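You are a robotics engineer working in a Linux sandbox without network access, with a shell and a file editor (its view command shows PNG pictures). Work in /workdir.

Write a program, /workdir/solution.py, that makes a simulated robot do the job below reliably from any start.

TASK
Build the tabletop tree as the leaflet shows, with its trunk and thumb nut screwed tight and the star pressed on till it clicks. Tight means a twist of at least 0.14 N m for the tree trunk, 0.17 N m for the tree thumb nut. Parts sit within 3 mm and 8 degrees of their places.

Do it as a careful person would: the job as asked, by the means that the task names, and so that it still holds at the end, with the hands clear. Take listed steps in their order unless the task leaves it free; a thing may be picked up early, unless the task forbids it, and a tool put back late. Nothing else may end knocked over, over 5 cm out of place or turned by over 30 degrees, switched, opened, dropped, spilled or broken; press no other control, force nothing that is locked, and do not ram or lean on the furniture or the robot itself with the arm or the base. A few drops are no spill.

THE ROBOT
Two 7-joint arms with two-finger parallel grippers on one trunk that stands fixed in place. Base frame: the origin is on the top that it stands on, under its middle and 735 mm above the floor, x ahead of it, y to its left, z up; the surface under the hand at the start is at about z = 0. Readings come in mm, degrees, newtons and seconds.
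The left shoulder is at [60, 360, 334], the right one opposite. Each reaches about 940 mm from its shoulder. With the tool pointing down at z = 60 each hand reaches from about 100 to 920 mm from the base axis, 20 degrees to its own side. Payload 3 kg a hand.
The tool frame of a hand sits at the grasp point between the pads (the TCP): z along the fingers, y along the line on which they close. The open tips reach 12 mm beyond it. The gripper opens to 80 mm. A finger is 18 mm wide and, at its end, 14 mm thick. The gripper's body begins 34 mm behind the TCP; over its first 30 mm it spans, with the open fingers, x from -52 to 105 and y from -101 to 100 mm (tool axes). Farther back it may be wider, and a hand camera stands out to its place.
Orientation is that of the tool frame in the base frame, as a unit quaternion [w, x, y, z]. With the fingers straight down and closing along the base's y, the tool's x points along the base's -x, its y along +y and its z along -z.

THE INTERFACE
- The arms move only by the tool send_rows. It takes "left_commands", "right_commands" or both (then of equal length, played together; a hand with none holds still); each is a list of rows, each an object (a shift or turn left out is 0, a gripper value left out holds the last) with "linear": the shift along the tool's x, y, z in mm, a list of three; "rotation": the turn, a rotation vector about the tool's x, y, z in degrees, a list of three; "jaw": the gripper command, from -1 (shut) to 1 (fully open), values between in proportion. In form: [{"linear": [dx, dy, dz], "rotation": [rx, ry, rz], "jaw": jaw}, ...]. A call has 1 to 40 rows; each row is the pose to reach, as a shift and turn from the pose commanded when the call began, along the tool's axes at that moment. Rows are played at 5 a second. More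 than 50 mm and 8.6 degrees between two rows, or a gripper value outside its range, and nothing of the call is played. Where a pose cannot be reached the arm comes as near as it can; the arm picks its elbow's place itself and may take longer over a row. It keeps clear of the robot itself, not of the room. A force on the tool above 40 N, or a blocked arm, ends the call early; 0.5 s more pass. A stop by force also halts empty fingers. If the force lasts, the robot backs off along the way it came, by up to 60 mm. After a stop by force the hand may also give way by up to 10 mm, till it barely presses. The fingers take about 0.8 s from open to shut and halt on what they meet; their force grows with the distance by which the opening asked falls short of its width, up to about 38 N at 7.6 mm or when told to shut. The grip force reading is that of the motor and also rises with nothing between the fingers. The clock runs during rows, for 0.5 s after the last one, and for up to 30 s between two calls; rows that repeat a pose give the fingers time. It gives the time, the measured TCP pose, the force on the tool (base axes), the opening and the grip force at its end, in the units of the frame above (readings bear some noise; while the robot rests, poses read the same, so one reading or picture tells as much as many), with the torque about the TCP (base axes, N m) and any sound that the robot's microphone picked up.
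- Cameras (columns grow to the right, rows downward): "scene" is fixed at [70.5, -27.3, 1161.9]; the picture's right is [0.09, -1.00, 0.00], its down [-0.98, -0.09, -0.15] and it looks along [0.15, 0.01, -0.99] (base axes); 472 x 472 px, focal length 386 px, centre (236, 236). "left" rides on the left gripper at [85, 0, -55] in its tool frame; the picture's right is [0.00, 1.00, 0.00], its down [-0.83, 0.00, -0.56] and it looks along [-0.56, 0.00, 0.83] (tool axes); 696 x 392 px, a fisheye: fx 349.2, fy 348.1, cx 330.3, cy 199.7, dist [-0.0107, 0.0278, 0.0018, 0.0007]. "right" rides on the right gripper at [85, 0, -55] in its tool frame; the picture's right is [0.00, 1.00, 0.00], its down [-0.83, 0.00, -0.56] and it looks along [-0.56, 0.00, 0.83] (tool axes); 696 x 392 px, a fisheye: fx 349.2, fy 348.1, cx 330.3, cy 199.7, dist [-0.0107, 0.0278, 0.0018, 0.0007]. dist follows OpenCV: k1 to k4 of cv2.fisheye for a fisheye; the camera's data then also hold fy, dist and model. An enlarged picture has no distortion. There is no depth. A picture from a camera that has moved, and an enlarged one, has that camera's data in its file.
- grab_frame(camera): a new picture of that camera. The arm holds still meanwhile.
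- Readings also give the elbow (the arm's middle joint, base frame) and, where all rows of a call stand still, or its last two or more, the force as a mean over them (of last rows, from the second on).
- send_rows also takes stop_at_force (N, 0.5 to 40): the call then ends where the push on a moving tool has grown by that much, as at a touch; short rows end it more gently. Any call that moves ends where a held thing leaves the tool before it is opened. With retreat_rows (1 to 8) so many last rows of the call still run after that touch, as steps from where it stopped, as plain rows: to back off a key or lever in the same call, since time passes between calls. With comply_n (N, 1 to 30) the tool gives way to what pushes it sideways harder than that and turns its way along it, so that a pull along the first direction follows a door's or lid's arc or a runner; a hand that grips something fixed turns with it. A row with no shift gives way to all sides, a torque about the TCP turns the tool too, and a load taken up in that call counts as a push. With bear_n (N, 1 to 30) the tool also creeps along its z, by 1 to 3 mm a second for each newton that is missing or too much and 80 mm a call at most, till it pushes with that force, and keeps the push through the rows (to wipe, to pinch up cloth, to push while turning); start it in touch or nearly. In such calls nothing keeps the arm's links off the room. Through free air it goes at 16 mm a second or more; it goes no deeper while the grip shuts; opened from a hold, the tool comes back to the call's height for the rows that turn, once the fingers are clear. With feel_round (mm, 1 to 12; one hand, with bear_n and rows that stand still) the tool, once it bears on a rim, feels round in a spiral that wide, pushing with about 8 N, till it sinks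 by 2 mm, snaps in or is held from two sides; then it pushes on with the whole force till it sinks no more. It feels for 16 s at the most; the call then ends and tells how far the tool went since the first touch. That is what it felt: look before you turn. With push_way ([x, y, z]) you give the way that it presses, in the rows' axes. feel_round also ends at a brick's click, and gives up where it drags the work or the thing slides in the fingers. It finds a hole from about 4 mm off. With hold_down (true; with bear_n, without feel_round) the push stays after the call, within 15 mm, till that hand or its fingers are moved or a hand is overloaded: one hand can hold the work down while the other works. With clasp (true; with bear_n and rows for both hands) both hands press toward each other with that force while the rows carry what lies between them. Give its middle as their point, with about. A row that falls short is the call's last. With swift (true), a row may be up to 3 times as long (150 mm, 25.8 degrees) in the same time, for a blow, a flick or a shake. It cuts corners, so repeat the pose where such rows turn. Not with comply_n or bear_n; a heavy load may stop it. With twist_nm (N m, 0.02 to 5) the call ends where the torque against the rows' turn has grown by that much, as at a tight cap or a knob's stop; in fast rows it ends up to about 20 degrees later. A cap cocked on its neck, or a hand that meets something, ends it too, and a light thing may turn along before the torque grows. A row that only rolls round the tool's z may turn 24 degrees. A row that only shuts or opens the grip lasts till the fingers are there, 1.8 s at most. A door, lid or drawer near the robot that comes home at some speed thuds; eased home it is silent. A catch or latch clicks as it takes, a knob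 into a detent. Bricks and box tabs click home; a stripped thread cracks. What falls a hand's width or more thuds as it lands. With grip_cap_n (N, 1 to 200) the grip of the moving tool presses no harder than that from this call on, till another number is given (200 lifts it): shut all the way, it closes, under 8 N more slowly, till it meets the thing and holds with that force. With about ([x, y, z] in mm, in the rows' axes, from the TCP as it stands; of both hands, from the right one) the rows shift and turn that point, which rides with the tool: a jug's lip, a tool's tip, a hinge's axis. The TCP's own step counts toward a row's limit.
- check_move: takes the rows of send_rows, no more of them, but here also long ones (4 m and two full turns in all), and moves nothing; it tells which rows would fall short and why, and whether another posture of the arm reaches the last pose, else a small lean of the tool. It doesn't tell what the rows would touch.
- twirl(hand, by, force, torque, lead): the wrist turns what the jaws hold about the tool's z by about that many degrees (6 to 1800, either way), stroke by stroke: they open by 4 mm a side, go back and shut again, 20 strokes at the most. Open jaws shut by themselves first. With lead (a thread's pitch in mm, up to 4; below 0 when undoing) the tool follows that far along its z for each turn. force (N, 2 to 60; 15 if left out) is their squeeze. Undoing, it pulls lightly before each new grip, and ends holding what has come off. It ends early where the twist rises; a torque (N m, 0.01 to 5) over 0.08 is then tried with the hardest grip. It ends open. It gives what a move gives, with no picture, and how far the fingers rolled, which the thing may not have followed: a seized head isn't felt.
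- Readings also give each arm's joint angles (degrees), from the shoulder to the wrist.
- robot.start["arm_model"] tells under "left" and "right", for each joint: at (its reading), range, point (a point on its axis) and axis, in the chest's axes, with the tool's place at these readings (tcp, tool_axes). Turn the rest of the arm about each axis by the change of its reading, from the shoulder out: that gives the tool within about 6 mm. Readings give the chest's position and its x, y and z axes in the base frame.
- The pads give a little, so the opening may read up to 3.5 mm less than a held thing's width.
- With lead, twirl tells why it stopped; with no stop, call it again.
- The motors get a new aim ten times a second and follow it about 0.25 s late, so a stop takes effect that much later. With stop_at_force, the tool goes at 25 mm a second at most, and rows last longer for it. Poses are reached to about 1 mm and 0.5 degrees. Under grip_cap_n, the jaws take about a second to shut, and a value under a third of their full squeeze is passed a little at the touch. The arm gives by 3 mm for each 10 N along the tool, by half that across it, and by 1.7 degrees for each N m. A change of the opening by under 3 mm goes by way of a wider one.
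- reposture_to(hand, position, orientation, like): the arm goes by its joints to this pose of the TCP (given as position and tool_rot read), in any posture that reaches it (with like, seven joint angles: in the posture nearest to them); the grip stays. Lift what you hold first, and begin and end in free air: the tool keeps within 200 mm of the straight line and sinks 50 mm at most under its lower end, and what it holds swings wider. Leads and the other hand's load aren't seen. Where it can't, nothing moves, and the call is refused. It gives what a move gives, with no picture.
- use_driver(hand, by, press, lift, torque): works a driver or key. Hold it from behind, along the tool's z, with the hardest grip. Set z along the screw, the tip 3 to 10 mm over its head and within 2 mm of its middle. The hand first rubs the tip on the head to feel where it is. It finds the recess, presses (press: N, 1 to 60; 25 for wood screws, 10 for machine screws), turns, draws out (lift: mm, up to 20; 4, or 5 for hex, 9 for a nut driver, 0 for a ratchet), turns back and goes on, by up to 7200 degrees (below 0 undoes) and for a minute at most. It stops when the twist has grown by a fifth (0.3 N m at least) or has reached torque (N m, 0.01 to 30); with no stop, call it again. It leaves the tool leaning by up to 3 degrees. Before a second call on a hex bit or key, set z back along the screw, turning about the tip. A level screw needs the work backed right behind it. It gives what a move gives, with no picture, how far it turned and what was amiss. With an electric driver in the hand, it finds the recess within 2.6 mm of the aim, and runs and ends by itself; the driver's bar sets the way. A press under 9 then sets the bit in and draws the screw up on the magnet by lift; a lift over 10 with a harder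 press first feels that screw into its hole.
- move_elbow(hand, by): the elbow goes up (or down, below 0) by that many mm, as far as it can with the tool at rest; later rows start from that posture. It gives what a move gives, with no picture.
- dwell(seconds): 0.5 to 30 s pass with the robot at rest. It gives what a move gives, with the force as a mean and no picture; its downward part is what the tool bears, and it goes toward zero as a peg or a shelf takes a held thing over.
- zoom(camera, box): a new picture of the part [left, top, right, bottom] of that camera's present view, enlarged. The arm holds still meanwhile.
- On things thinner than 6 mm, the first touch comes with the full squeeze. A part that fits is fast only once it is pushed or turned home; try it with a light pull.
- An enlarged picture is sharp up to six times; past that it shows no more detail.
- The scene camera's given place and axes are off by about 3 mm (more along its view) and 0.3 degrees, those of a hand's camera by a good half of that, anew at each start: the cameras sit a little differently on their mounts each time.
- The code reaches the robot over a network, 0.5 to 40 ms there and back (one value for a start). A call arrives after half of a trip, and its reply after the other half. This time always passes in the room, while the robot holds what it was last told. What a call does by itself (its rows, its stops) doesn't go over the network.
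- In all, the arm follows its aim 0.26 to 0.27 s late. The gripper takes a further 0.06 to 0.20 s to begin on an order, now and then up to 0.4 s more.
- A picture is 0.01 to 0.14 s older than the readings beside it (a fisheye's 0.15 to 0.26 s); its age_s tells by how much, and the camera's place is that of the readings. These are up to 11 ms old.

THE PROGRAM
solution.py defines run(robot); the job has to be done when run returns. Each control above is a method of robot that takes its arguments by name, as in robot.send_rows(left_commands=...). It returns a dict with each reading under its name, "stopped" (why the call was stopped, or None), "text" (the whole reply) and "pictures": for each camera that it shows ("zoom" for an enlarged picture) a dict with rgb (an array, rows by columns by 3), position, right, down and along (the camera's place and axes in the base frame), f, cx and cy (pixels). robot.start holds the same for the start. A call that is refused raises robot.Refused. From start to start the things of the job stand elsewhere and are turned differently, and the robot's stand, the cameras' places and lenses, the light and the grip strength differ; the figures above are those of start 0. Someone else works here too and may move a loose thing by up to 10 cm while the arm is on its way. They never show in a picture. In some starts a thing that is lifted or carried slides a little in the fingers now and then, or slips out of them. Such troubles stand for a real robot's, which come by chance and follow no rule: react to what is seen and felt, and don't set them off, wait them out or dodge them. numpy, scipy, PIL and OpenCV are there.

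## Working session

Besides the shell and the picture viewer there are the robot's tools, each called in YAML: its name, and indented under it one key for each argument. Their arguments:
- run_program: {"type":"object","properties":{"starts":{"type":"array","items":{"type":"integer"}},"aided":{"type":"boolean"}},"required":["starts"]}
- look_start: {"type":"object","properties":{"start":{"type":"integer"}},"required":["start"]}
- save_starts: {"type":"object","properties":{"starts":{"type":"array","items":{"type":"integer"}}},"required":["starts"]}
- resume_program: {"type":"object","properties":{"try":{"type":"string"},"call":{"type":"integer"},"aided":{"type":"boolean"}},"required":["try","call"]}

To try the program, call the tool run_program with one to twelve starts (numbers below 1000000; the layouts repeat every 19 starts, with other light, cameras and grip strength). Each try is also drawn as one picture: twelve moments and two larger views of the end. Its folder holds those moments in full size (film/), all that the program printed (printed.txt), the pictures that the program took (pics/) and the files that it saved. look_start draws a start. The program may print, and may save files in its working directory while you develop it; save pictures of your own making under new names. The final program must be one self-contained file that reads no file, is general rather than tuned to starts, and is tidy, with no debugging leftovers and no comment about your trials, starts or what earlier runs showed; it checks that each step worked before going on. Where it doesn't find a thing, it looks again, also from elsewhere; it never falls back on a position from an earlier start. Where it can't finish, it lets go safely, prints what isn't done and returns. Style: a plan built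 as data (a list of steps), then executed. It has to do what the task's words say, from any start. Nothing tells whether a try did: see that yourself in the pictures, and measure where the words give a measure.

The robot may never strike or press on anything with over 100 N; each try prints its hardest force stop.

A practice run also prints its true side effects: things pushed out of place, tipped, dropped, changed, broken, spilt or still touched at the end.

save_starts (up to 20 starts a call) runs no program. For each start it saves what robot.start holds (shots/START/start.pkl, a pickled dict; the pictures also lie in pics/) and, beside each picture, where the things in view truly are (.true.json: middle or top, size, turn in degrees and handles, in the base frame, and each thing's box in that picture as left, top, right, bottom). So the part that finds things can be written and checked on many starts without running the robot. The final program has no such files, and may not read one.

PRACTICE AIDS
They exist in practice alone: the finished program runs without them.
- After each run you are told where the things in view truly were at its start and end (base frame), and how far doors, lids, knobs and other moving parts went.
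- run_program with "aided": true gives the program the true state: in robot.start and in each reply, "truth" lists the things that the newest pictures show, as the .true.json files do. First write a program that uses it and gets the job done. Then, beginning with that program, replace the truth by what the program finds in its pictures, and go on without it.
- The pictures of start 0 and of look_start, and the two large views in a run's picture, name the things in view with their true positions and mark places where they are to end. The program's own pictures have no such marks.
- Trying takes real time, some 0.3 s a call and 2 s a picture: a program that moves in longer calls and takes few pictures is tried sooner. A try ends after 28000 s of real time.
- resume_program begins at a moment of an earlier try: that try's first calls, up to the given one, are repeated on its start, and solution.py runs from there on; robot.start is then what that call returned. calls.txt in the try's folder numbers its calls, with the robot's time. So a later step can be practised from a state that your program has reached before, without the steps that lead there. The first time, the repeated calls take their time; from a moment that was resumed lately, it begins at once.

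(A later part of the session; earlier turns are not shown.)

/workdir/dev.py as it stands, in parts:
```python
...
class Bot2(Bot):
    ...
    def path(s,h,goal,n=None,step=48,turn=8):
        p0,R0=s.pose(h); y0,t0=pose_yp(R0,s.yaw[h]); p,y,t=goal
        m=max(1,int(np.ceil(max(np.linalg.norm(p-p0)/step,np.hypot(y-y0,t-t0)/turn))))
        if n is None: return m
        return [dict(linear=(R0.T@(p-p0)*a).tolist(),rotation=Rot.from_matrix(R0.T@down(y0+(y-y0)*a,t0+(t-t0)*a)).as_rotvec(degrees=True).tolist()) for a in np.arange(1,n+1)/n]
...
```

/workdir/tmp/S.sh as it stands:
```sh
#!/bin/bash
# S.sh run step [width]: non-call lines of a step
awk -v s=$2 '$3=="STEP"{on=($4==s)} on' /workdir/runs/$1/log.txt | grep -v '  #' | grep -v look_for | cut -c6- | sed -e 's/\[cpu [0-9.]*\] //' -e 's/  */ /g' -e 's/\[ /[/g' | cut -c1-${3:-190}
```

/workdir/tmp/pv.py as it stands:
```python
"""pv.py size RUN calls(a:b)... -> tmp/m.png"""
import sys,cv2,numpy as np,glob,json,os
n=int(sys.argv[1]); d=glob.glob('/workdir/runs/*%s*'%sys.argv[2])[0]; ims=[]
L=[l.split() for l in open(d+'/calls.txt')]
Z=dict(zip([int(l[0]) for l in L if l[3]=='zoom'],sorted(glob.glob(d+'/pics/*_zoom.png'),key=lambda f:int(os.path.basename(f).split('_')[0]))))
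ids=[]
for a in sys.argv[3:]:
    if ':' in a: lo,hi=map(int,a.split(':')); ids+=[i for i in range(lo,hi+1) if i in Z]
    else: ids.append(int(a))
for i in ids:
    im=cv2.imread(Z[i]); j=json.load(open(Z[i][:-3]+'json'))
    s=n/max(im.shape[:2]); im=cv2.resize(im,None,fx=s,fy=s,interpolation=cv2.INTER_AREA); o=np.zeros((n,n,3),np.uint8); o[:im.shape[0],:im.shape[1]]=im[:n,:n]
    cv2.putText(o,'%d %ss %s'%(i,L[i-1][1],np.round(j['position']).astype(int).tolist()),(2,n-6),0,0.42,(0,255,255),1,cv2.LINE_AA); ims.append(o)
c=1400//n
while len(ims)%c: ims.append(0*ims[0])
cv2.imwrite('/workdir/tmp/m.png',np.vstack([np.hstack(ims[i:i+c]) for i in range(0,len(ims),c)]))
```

View /workdir/tmp/m.png

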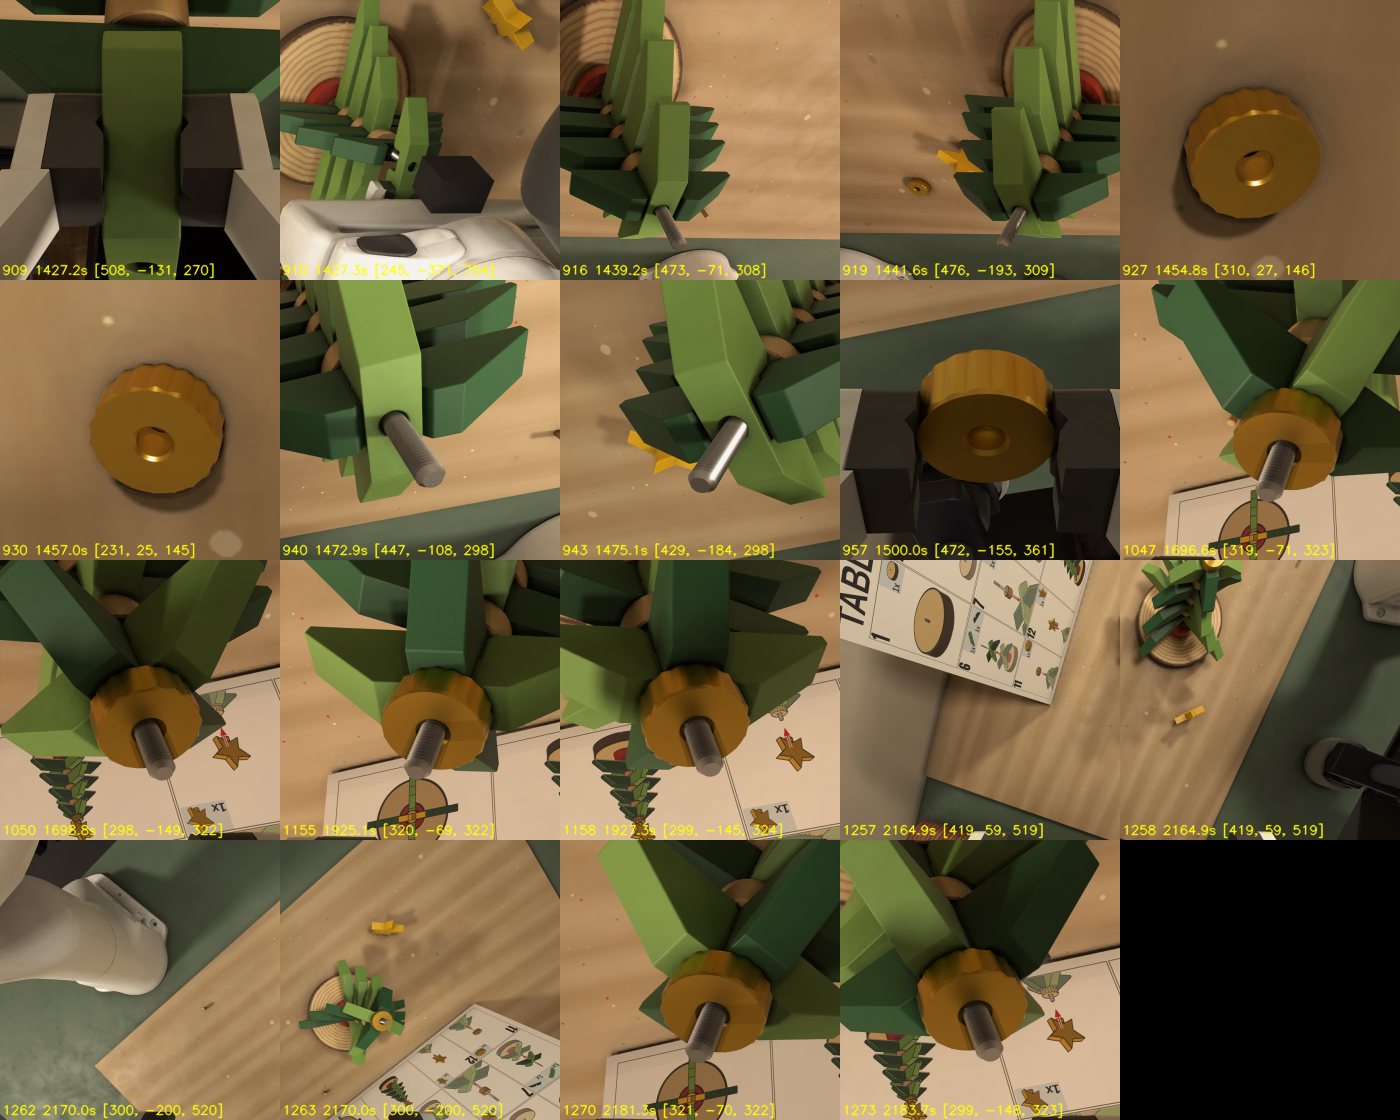

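```bash
cd /workdir && for d in runs/028_* runs/024_*; do echo -n "$d: "; awk '$4=="twirl"{printf "%s(%.0f) ",$1,$2-p} {p=$2}' $d/calls.txt; echo; done | cut -c1-330; tmp/S.sh 024_start210 13 210 | tail -n 42
```

```text
runs/028_start300: 98(18) 102(18) 106(19) 110(19) 114(18) 893(19) 897(20) 901(20) 905(20) 909(20) 913(20) 917(22) 
runs/028_start301: 275(18) 279(18) 283(19) 287(28) 291(19) 295(19) 1007(20) 1011(21) 1015(20) 1019(21) 1023(21) 1027(21) 1031(24) 
runs/028_start302: 71(18) 75(19) 79(19) 83(19) 87(19) 898(20) 902(20) 906(20) 910(20) 914(20) 918(20) 922(34) 
runs/028_start303: 69(19) 73(19) 77(19) 81(28) 84(21) 148(19) 152(20) 156(20) 160(19) 164(19) 168(19) 172(19) 176(19) 180(19) 851(19) 855(20) 859(19) 863(20) 867(19) 871(20) 875(23) 
runs/028_start304: 71(19) 75(19) 79(20) 83(19) 87(19) 91(19) 964(19) 968(20) 1062(20) 1066(20) 1170(20) 1174(20) 1178(20) 
runs/028_start305: 147(19) 151(19) 155(20) 159(19) 163(19) 999(19) 1003(20) 1007(20) 1011(20) 1015(20) 1019(20) 1023(34) 
runs/028_start306: 70(19) 74(19) 78(19) 82(18) 86(19) 90(19) 739(19) 743(20) 747(20) 751(20) 755(19) 759(20) 763(33) 
runs/028_start307: 71(20) 75(19) 79(20) 83(16) 847(19) 851(20) 855(20) 859(21) 863(21) 867(20) 871(34) 
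runs/024_start210: 128(19) 132(19) 136(20) 140(16) 953(20) 957(21) 961(20) 965(21) 969(21) 973(21) 977(25) 
runs/024_start211: 70(19) 74(19) 78(19) 82(19) 86(19) 90(19) 
runs/024_start214: 71(18) 75(19) 79(19) 83(20) 87(20) 820(19) 824(20) 828(20) 832(20) 836(20) 840(20) 844(22) 
runs/024_start216: 69(19) 73(20) 77(19) 81(19) 85(19) 89(19) 782(20) 786(20) 790(21) 794(21) 798(21) 802(21) 806(37) 
runs/024_start221: 67(18) 71(19) 75(19) 79(19) 83(19) 938(19) 942(20) 946(20) 950(20) 954(20) 958(20) 962(33) 
runs/024_start222: 70(19) 74(20) 78(19) 82(20) 86(19) 90(19) 731(19) 735(20) 739(20) 743(20) 747(20) 751(20) 755(33) 
runs/024_start224: 96(19) 100(19) 104(19) 108(18) 112(19) 116(19) 820(19) 824(20) 828(20) 832(20) 836(20) 840(20) 844(33) 
runs/024_start225: 103(19) 107(20) 111(20) 115(28) 851(20) 855(20) 859(21) 863(21) 867(20) 871(21) 875(24) 
 1373 STEP 13 thumb nut (after call 900)
 1373 improve thumb nut: take right c4.5 hold[-0. 0. 13.6 0. 0. 0. ] w24 at[141.9 66.1 -0. ] short0 / put None
 1390 sight thumb nut [141.9 64.3 4.9] y-3.0 err [-1.1 0.3 -0.1] yaw -48.0 tilt 0.0/0 like [0.8, 0.8, 0.8]
 1398 take thumb nut
 1406 sight_tip base [370.7 -62.3 22.7] y0.0 err [-0.3 -0.3 -4.3] yaw -90.0 tilt 0.0/0 tyaw -90.0 agr [0.46, 0.16] trunk err [-0.3 -0.3 0.2] yaw -30.0 tilt 0.0/0
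 1406 pressing left c2.1 hold[44. 44. 40.2 -23.9 57.7 40.6] w0 at[370.7 -62.3 9.7] short0
 1431 sight_held change [-0.5 -0.1 0.6 0. 0.1 -0. ] err [-0. 0.4 0.5] yaw -46.9 tilt 0.4/0 agr [0.78, 0.78]
 1441 sight_held change [-0.1 0.1 0.2 0. -0.2 0. ] err [-0.4 -0.4 0.8] yaw -46.9 tilt 0.3/0 agr [0.78, 0.77]
 1446 sunk True
 1446 enter right c4.2 hold[0.7 -0.1 13.2 -0. -0.1 -0. ] w24 at[370.7 -62.3 209.7] short0 peck [0. -0. 0.]
 1674 find_on_rod True thumb nut [370.7 -62.5 214.3] y0.0 err [-0.3 -0.5 0.3] yaw -13.0 tilt 0.7/0 miss [0.1 -0.3 -0.5 -0.3 -0.6 0. ] like [0.85, 0.85]
 1674 carry_out True
```

```bash
cd /workdir && python3 - <<'E'
L=[l.split() for l in open('/workdir/runs/028_start304/calls.txt')]
print(' '.join('%s:%.0f%s'%(l[0],float(l[1]),{'send_rows':'s','zoom':'Z','dwell':'d','reposture_to':'r','twirl':'TWIRL','move_elbow':'E'}.get(l[3],l[3])) for l in L[70:260]))
E
python3 tmp/pv.py 232 028_start304 100:215
```

```text
71:111TWIRL 72:116s 73:117s 74:118s 75:137TWIRL 76:142s 77:143s 78:144s 79:164TWIRL 80:168s 81:169s 82:170s 83:189TWIRL 84:193s 85:194s 86:196s 87:214TWIRL 88:219s 89:220s 90:221s 91:240TWIRL 92:245s 93:246s 94:247s 95:248s 96:250r 97:253r 98:254s 99:255s 100:256s 101:258r 102:259r 103:260s 104:263r 105:265r 106:266s 107:270s 108:273s 109:274s 110:275s 111:276s 112:282s 113:283s 114:284s 115:287s 116:291s 117:294s 118:295s 119:296s 120:298s 121:301s 122:302s 123:303s 124:305s 125:306s 126:309s 127:311r 128:313r 129:314s 130:316s 131:318r 132:319r 133:320s 134:322r 135:324r 136:327r 137:329s 138:330d 139:330Z 140:330Z 141:332r 142:333s 143:334d 144:334Z 145:334Z 146:337r 147:338s 148:338d 149:338Z 150:338Z 151:341r 152:342s 153:344r 154:345s 155:346d 156:346Z 157:346Z 158:348r 159:349s 160:350d 161:350Z 162:350Z 163:352r 164:353s 165:354d 166:354Z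 167:354Z 168:360r 169:361s 170:362s 171:364r 172:366r 173:366s 174:367d 175:368Z 176:369s 177:370d 178:370Z 179:372s 180:374s 181:376s 182:378s 183:379s 184:380s 185:382r 186:384r 187:386s 188:387d 189:387Z 190:388s 191:390r 192:392s 193:393d 194:393Z 195:394Z 196:396s 197:397s 198:398s 199:401s 200:407s 201:411s 202:413s 203:414s 204:417s 205:418d 206:418Z 207:419s 208:420d 209:420Z 210:423s 211:425s 212:427r 213:429r 214:431s 215:432d 216:432Z 217:433s 218:434d 219:434Z 220:439s 221:440s 222:441d 223:441Z 224:442s 225:443d 226:443Z 227:447s 228:449s 229:451s 230:452s 231:454s 232:456s 233:458r 234:459d 235:459Z 236:460s 237:462r 238:463s 239:464d 240:464Z 241:465Z 242:466d 243:466Z 244:466Z 245:469s 246:471s 247:472s 248:475s 249:476d 250:476Z 251:476Z 252:482s 253:489s 254:491s 255:492s 256:494s 257:496d 258:496Z 259:497s 260:498r
```

View /workdir/tmp/m.png

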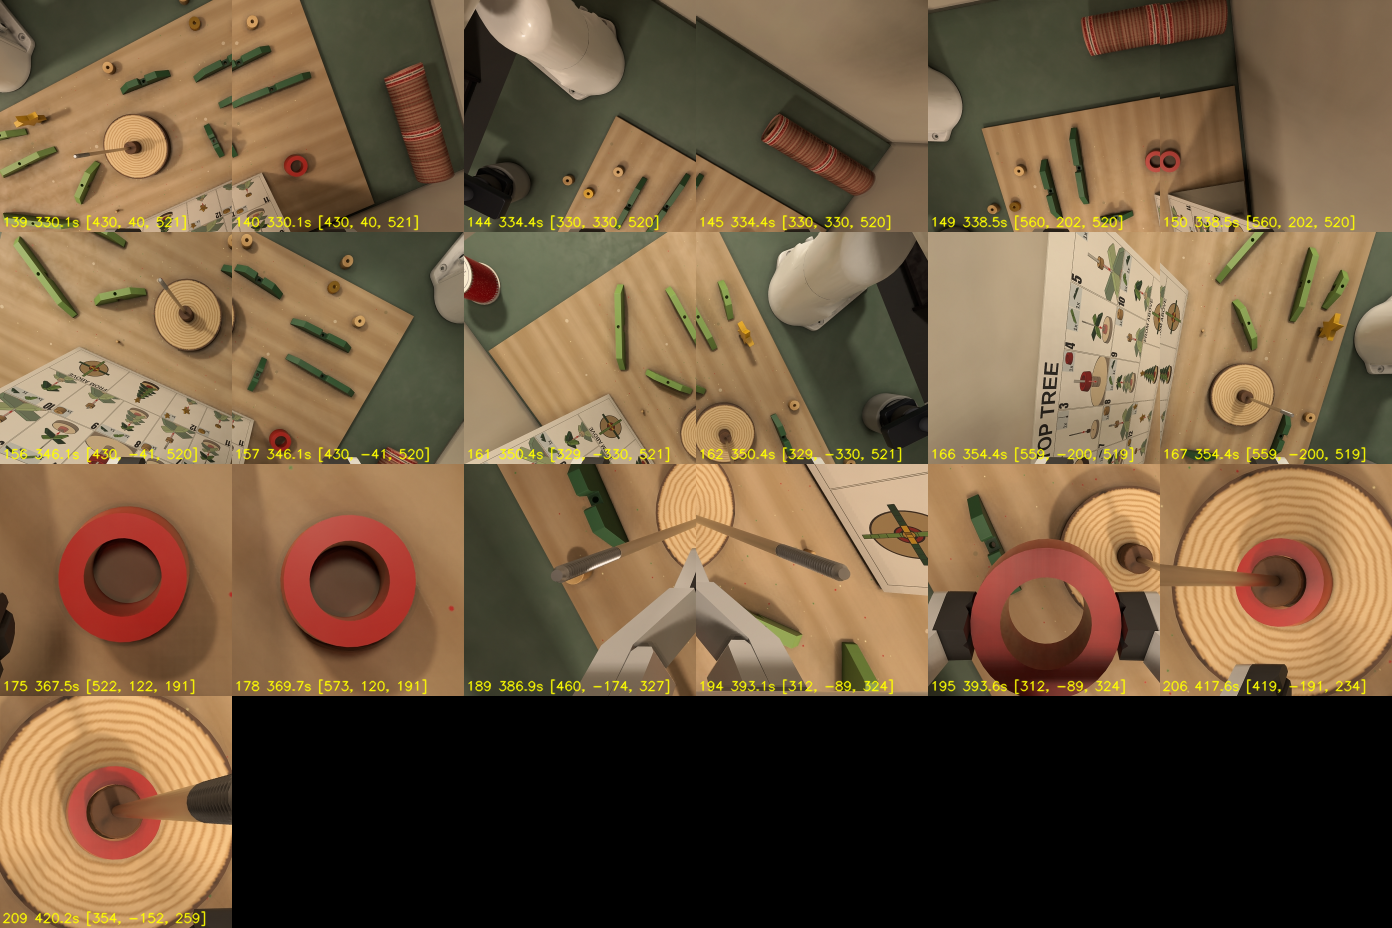

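```bash
cd /workdir && sed -i "s/cv2.putText(o,'%d %ss %s'%(i,L\[i-1\]\[1\],np.round(j\['position'\]).astype(int).tolist())/cv2.putText(o,('%d %ss %s'%(i,L[i-1][1],np.round(j['position']).astype(int).tolist())) if n>200 else str(i)/" tmp/pv.py && python3 tmp/pv.py 116 028_start304 215:822
```

```text
(no output)
```

View /workdir/tmp/m.png

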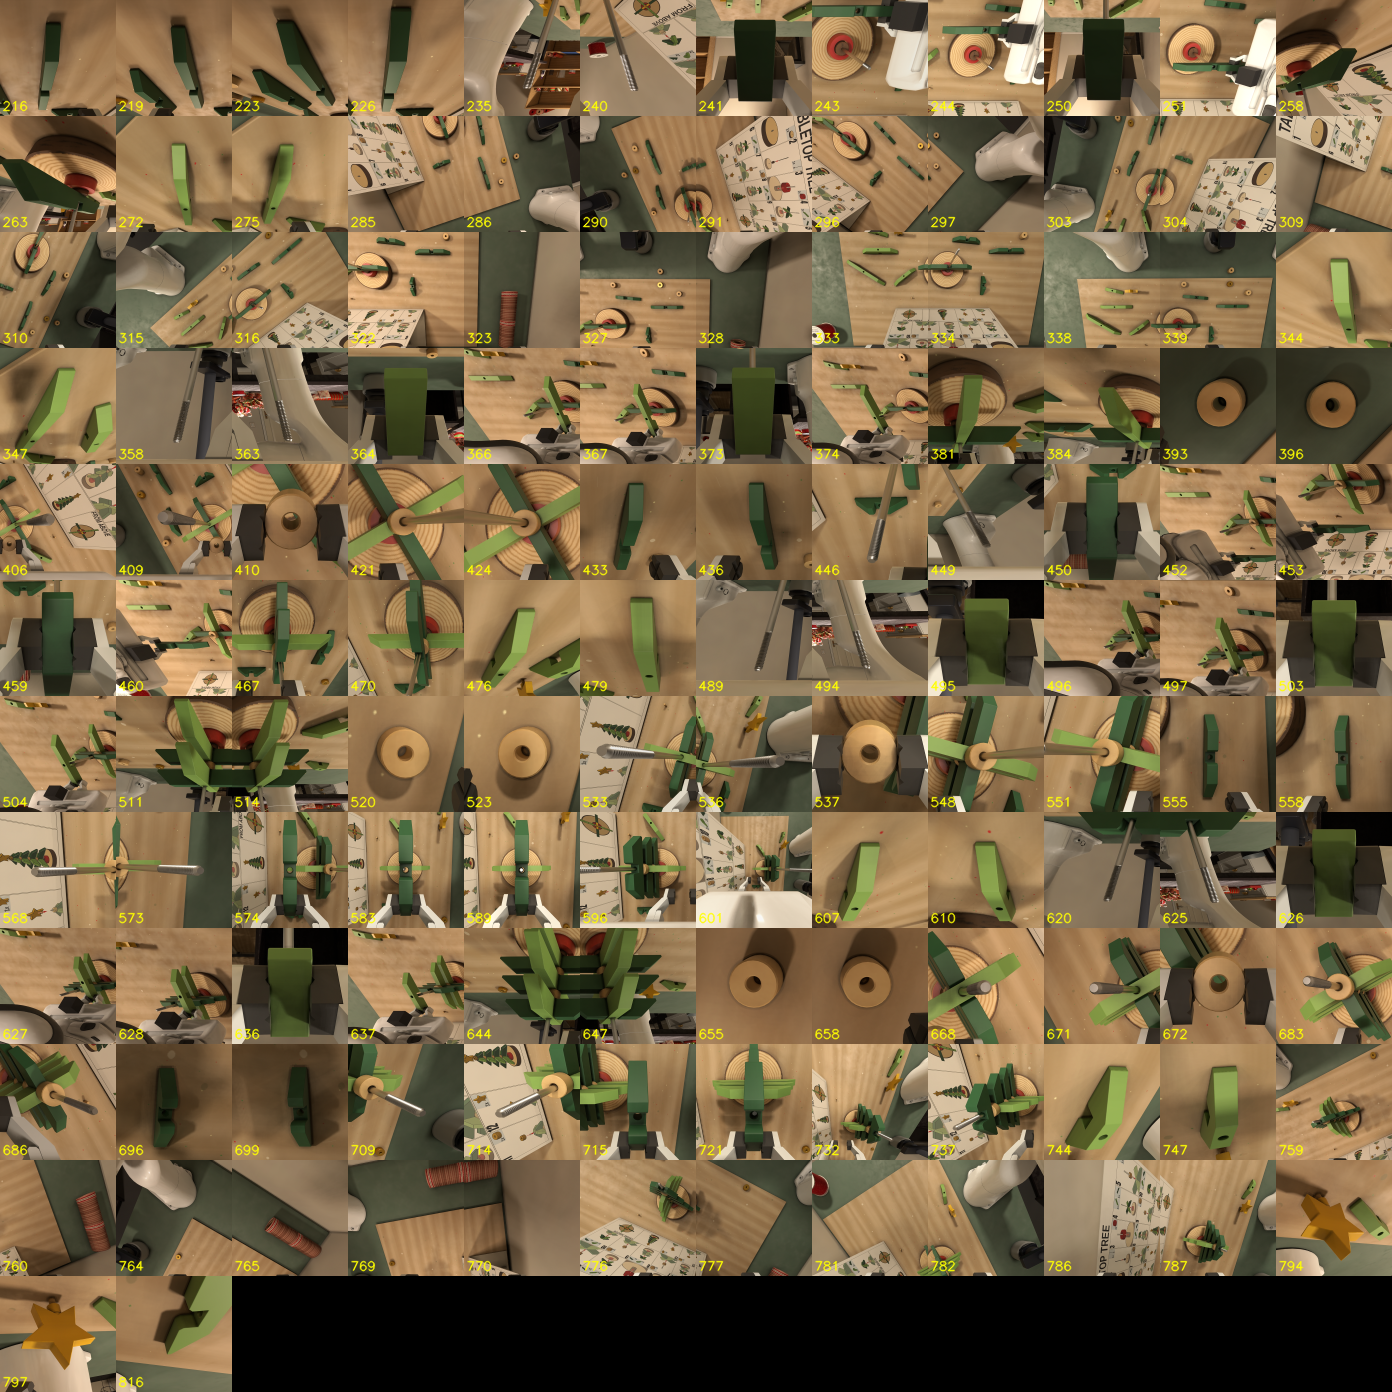

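```bash
cd /workdir && grep -n -A22 "sight_held change \[-0.1  0.1  0.2" runs/024_start210/log.txt | cut -c1-330 | head -34; for r in 210 214 216 221 222 224 225; do awk '/STEP 13/{f=1} f&&/ twirl /{print p2; print p1; exit} {p2=p1; p1=$0}' runs/024_start$r/log.txt >/dev/null; awk '/STEP 13/{f=1} f&&/twirl/{print substr(p2,1,150); print substr(p1,1,150); exit} {p2=p1; p1=$0}' runs/024_start$r/log.txt; done
```

```text
3130  1449   #951 send_ r n20 stop_=4 p[370.1, -62.5, 228.8] F[0.5, -0.2, -0.4] Tz0.05 gap23.7 q[148, 4, 43, -139] ST 14 (right hand): FORCE
3138  1451   #952 send_ r n9 stop_=4 p[370.1, -62.4, 228.8] F[-0.3, -0.3, -0.1] Tz-0.02 gap23.7 q[148, 4, 43, -139] ST 3 (right hand): FORCE
3083  1302   #818 send_ l n20 stop_=4 p[370.9, 40.1, 228.1] F[-2.1, 1.2, -0.2] Tz-0.01 gap23.4 q[145, 2, 43, 29] ST 15 (left hand): FORCE
3091  1303   #819 send_ l n9 stop_=4 p[370.8, 40.3, 228.0] F[-1.0, 0.6, -0.5] Tz0.04 gap23.4 q[145, 2, 43, 29] ST 2 (left hand): FORCE
2943  1245   #780 send_ r n20 stop_=4 p[423.1, -109.1, 231.3] F[0.6, 0.1, -0.2] Tz0.03 gap23.5 q[146, 2, 44, -132] ST 12 (right hand): FORCE
2951  1246   #781 send_ r n10 stop_=4 p[423.2, -109.1, 231.3] F[-0.2, -0.2, 0.1] Tz0.04 gap23.5 q[146, 2, 44, -132] ST 3 (right hand): FORCE
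3019  1397   #936 send_ r n20 stop_=4 p[419.5, 40.9, 228.7] F[0.1, 0.2, 0.0] Tz0.00 gap23.3 q[127, -2, 47, -131] ST 12 (right hand): FORCE
3028  1398   #937 send_ r n9 stop_=4 p[419.4, 40.9, 228.7] F[0.3, 0.1, 0.2] Tz0.02 gap23.3 q[128, -2, 47, -131] ST 4 (right hand): FORCE
2414  1154   #729 send_ r n20 stop_=4 p[419.6, -59.8, 229.0] F[-0.6, 0.8, -0.5] Tz-0.01 gap23.0 q[141, 1, 44, -141] ST 12 (right hand): FORCE
2425  1155   #730 send_ r n9 stop_=4 p[419.6, -59.6, 229.0] F[0.0, 0.0, 0.4] Tz0.02 gap23.0 q[141, 1, 44, -141] ST 4 (right hand): FORCE
2652  1277   #818 send_ l n20 stop_=4 p[420.4, -59.9, 229.1] F[0.6, 0.2, -0.2] Tz0.00 gap24.1 q[124, 0, 48, 50] ST 15 (left hand): FORCE
2662  1278   #819 send_ l n9 stop_=4 p[420.4, -59.9, 229.1] F[0.6, -0.1, 0.5] Tz-0.02 gap24.1 q[124, 0, 48, 50] ST 3 (left hand): FORCE
2671  1311   #850 send_ r n20 stop_=4 p[420.1, -109.1, 229.0] F[0.4, -1.4, -0.3] Tz0.02 gap23.3 q[146, 2, 44, -132] ST 12 (right hand): FORCE
2681  1312   #851 send_ r n9 stop_=4 p[420.2, -109.1, 229.0] F[0.7, -0.3, -0.2] Tz-0.02 gap23.3 q[146, 2, 44, -132] ST 4 (right hand): FORCE
```

```bash
cd /workdir && python3 - <<'E'
import cv2,numpy as np,glob
F=sorted(glob.glob('/workdir/runs/028_start304/film/*.png'))
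ims=[cv2.imread(F[i]) for i in (1,3,7,8)]
print(ims[0].shape)
ims=[cv2.resize(i,(690,690),interpolation=cv2.INTER_CUBIC) for i in ims]
cv2.imwrite('/workdir/tmp/m.png',np.vstack([np.hstack(ims[:2]),np.hstack(ims[2:])]))
E
```

```text
(400, 640, 3)
```

View /workdir/tmp/m.png

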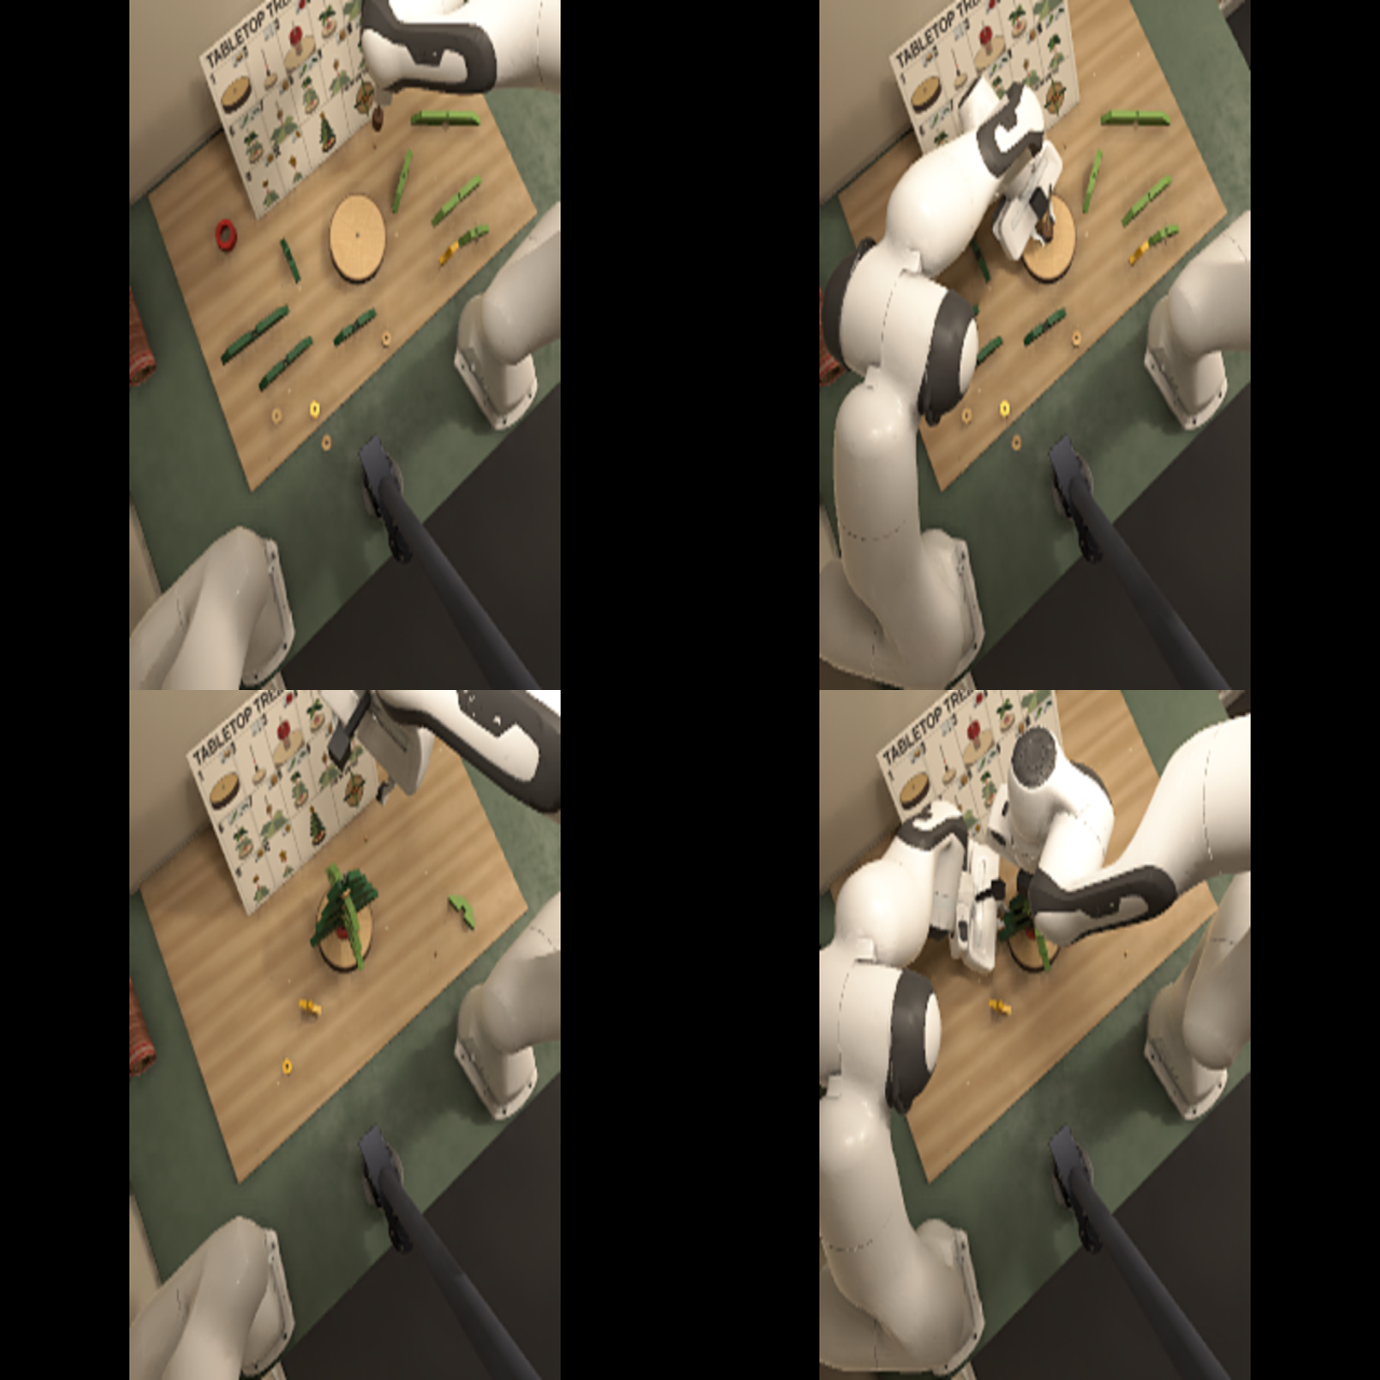

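```bash
cd /workdir && python3 - <<'E'
import cv2,numpy as np,glob,os,json
def Z(d):
    L=[l.split() for l in open(d+'/calls.txt')]
    return L,dict(zip([int(l[0]) for l in L if l[3]=='zoom'],sorted(glob.glob(d+'/pics/*_zoom.png'),key=lambda f:int(os.path.basename(f).split('_')[0]))))
rows=[]
for s,first in (('304',964),('306',739),('307',847),('302',898)):
    L,z=Z('/workdir/runs/028_start'+s); ids=[i for i in z if i<first][-5:]
    rows.append(np.hstack([cv2.resize(cv2.imread(z[i]),(270,270),interpolation=cv2.INTER_AREA) for i in ids]))
F=sorted(glob.glob('/workdir/runs/028_start304/film/*.png'))
rows.append(np.hstack([cv2.resize(cv2.imread(F[i])[170:310,180:320],(270,270),interpolation=cv2.INTER_CUBIC) for i in (3,4,5,6,7)]))
cv2.imwrite('/workdir/tmp/m.png',np.vstack(rows))
E
```

```text
(no output)
```

View /workdir/tmp/m.png

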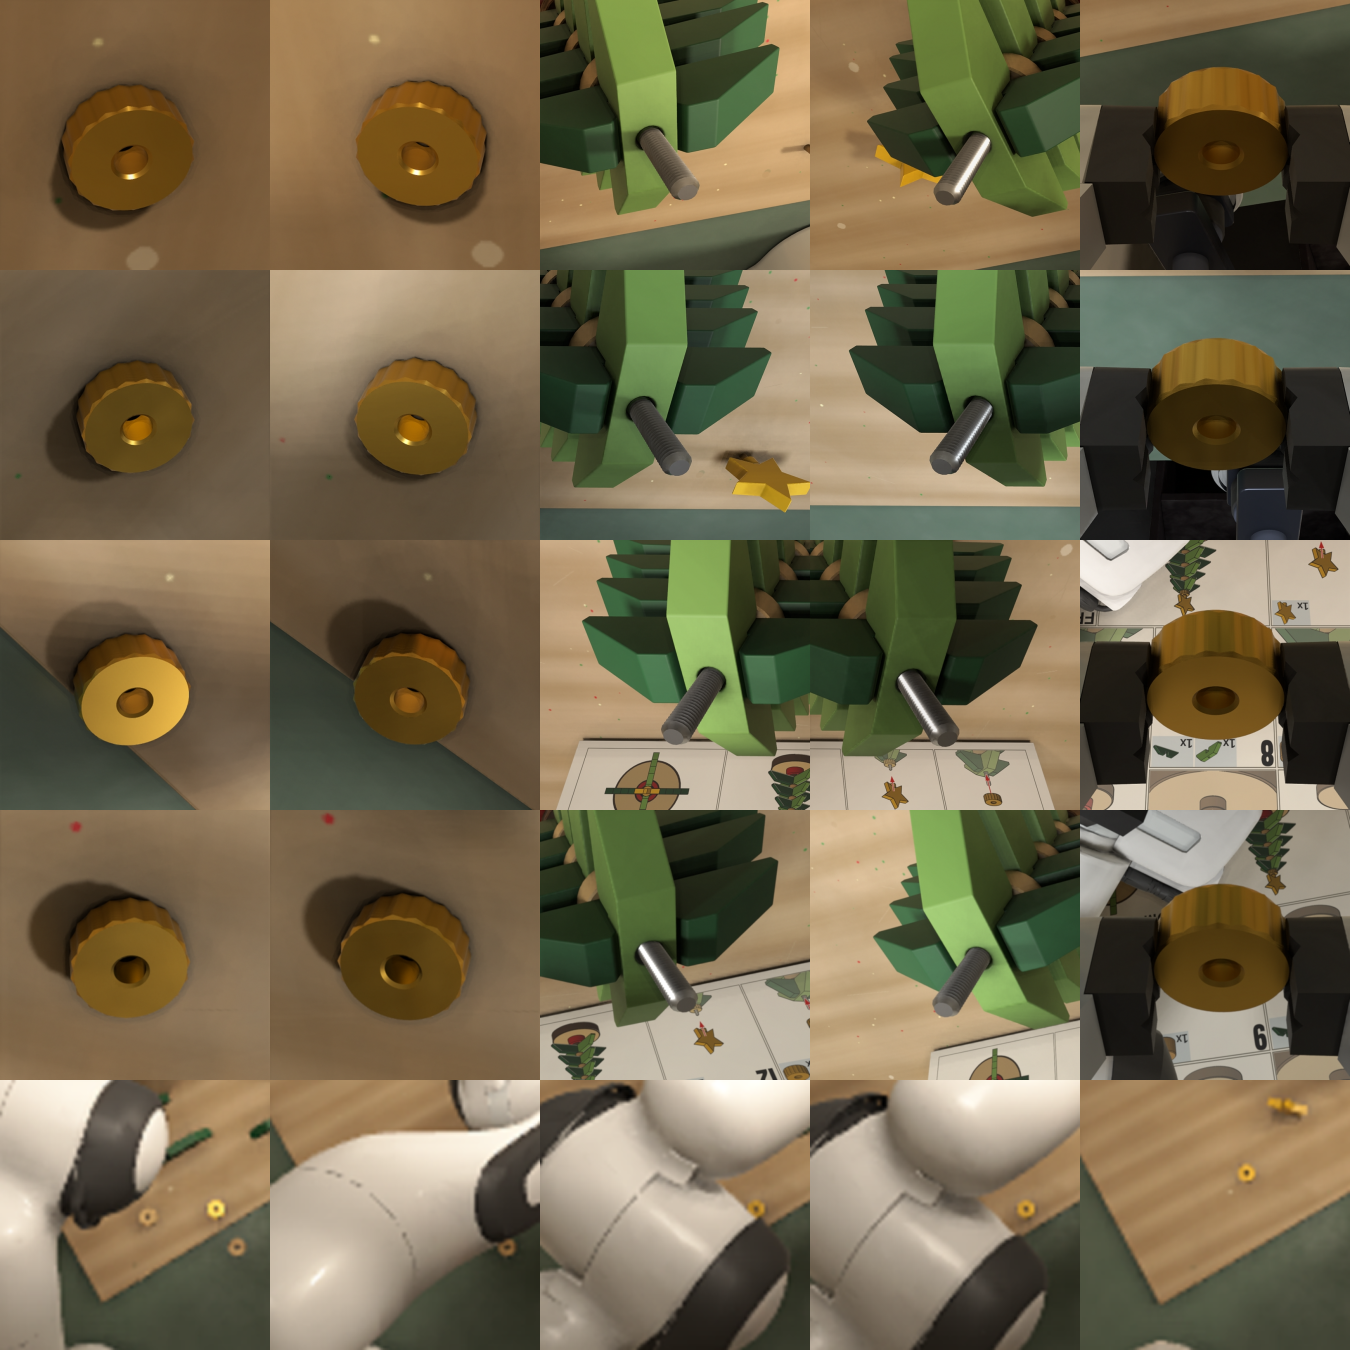

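```bash
cd /workdir && for f in runs/0{1[6-9],2[0-6]}_*/log.txt; do [ -f $f ] || continue; a=$(grep -m1 "sight_tip base" $f | sed 's/.*sight_tip[^b]*base \(\[[^]]*\]\).*tyaw \([-0-9.]*\).*/\1 \2/'); b=$(grep "sight_tip" $f | tail -n 1| sed 's/.*base \(\[[^]]*\]\).*tyaw \([-0-9.]*\).*/\1 \2/'); a=$(grep -m1 "sight_tip" $f | sed 's/.*base \(\[[^]]*\]\).*tyaw \([-0-9.]*\).*/\1 \2/'); n=$(awk '/STEP 13/{f=1} f&&/ twirl /{c++} END{print c+0}' $f);  p=$(awk '/STEP 13/{f=1} /STEP 14/{f=0} f&&/PRINT/{c++} END{print c+0}' $f); [ "$n" != 0 ] && echo "$(dirname $f | cut -c6-) ${a:0:34} -> ${b:0:34} twirls $n prints $p"; done; python3 tmp/pv.py 350 028_start304 764 777 786 787 794 797 816 824 825 830 831 837
```

```text
020_start100 [369.5  39.6  22.6] -90.0 -> [366.3  46.8  23.1] -90.0 twirls 5 prints 4
020_start55 [ 370.2 -108.9   22.7] -90.0 -> [ 369.2 -109.1   22.7] -91.0 twirls 2 prints 4
021_start123 [ 420.2 -110.1   22.4] -90.0 -> [ 419.  -109.2   22.7] -89.0 twirls 7 prints 0
021_start163 [419.8 -60.1  21.9] -90.0 -> [421.6 -58.4  22.9] -90.0 twirls 7 prints 0
021_start82 [369.9 -59.8  21.6] -90.0 -> [371.8 -62.9  22.8] -91.0 twirls 7 prints 0
022_start113 [ 370.2 -160.7   22. ] -90.0 -> [ 371.  -163.3   22.2] -90.0 twirls 7 prints 0
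022_start161 [ 419.4 -109.9   21.4] -90.0 -> [ 420.9 -110.3   22.7] -90.0 twirls 7 prints 0
022_start200 [ 419.3 -110.5   21.8] -90.0 -> [ 421.1 -111.7   22.6] -91.0 twirls 7 prints 0
022_start52 [370.4  40.2  22.1] -90.0 -> [370.6  39.1  23. ] -90.0 twirls 7 prints 0
022_start93 [ 369.9 -110.7   22. ] -90.0 -> [ 372.9 -111.5   22.2] -90.0 twirls 7 prints 0
024_start210 [369.4 -60.2  21.8] -90.0 -> [371.1 -61.9  22.5] -90.0 twirls 7 prints 0
024_start214 [370.6  39.6  23.1] -90.0 -> [371.1  40.   23. ] -90.0 twirls 7 prints 0
024_start216 [ 419.6 -109.3   22.1] -90.0 -> [ 421.5 -107.7   22.2] -90.0 twirls 7 prints 0
024_start221 [420.   40.   22.7] -90.0 -> [419.3  40.6  22.7] -91.0 twirls 7 prints 0
024_start222 [419.4 -60.1  21.9] -90.0 -> [420.2 -59.8  22.7] -90.0 twirls 7 prints 0
024_start224 [419.5 -60.3  22.3] -90.0 -> [420.1 -60.   22.8] -90.0 twirls 7 prints 0
024_start225 [ 419.5 -110.    21.5] -90.0 -> [ 420.9 -108.8   22.5] -89.0 twirls 7 prints 0
```

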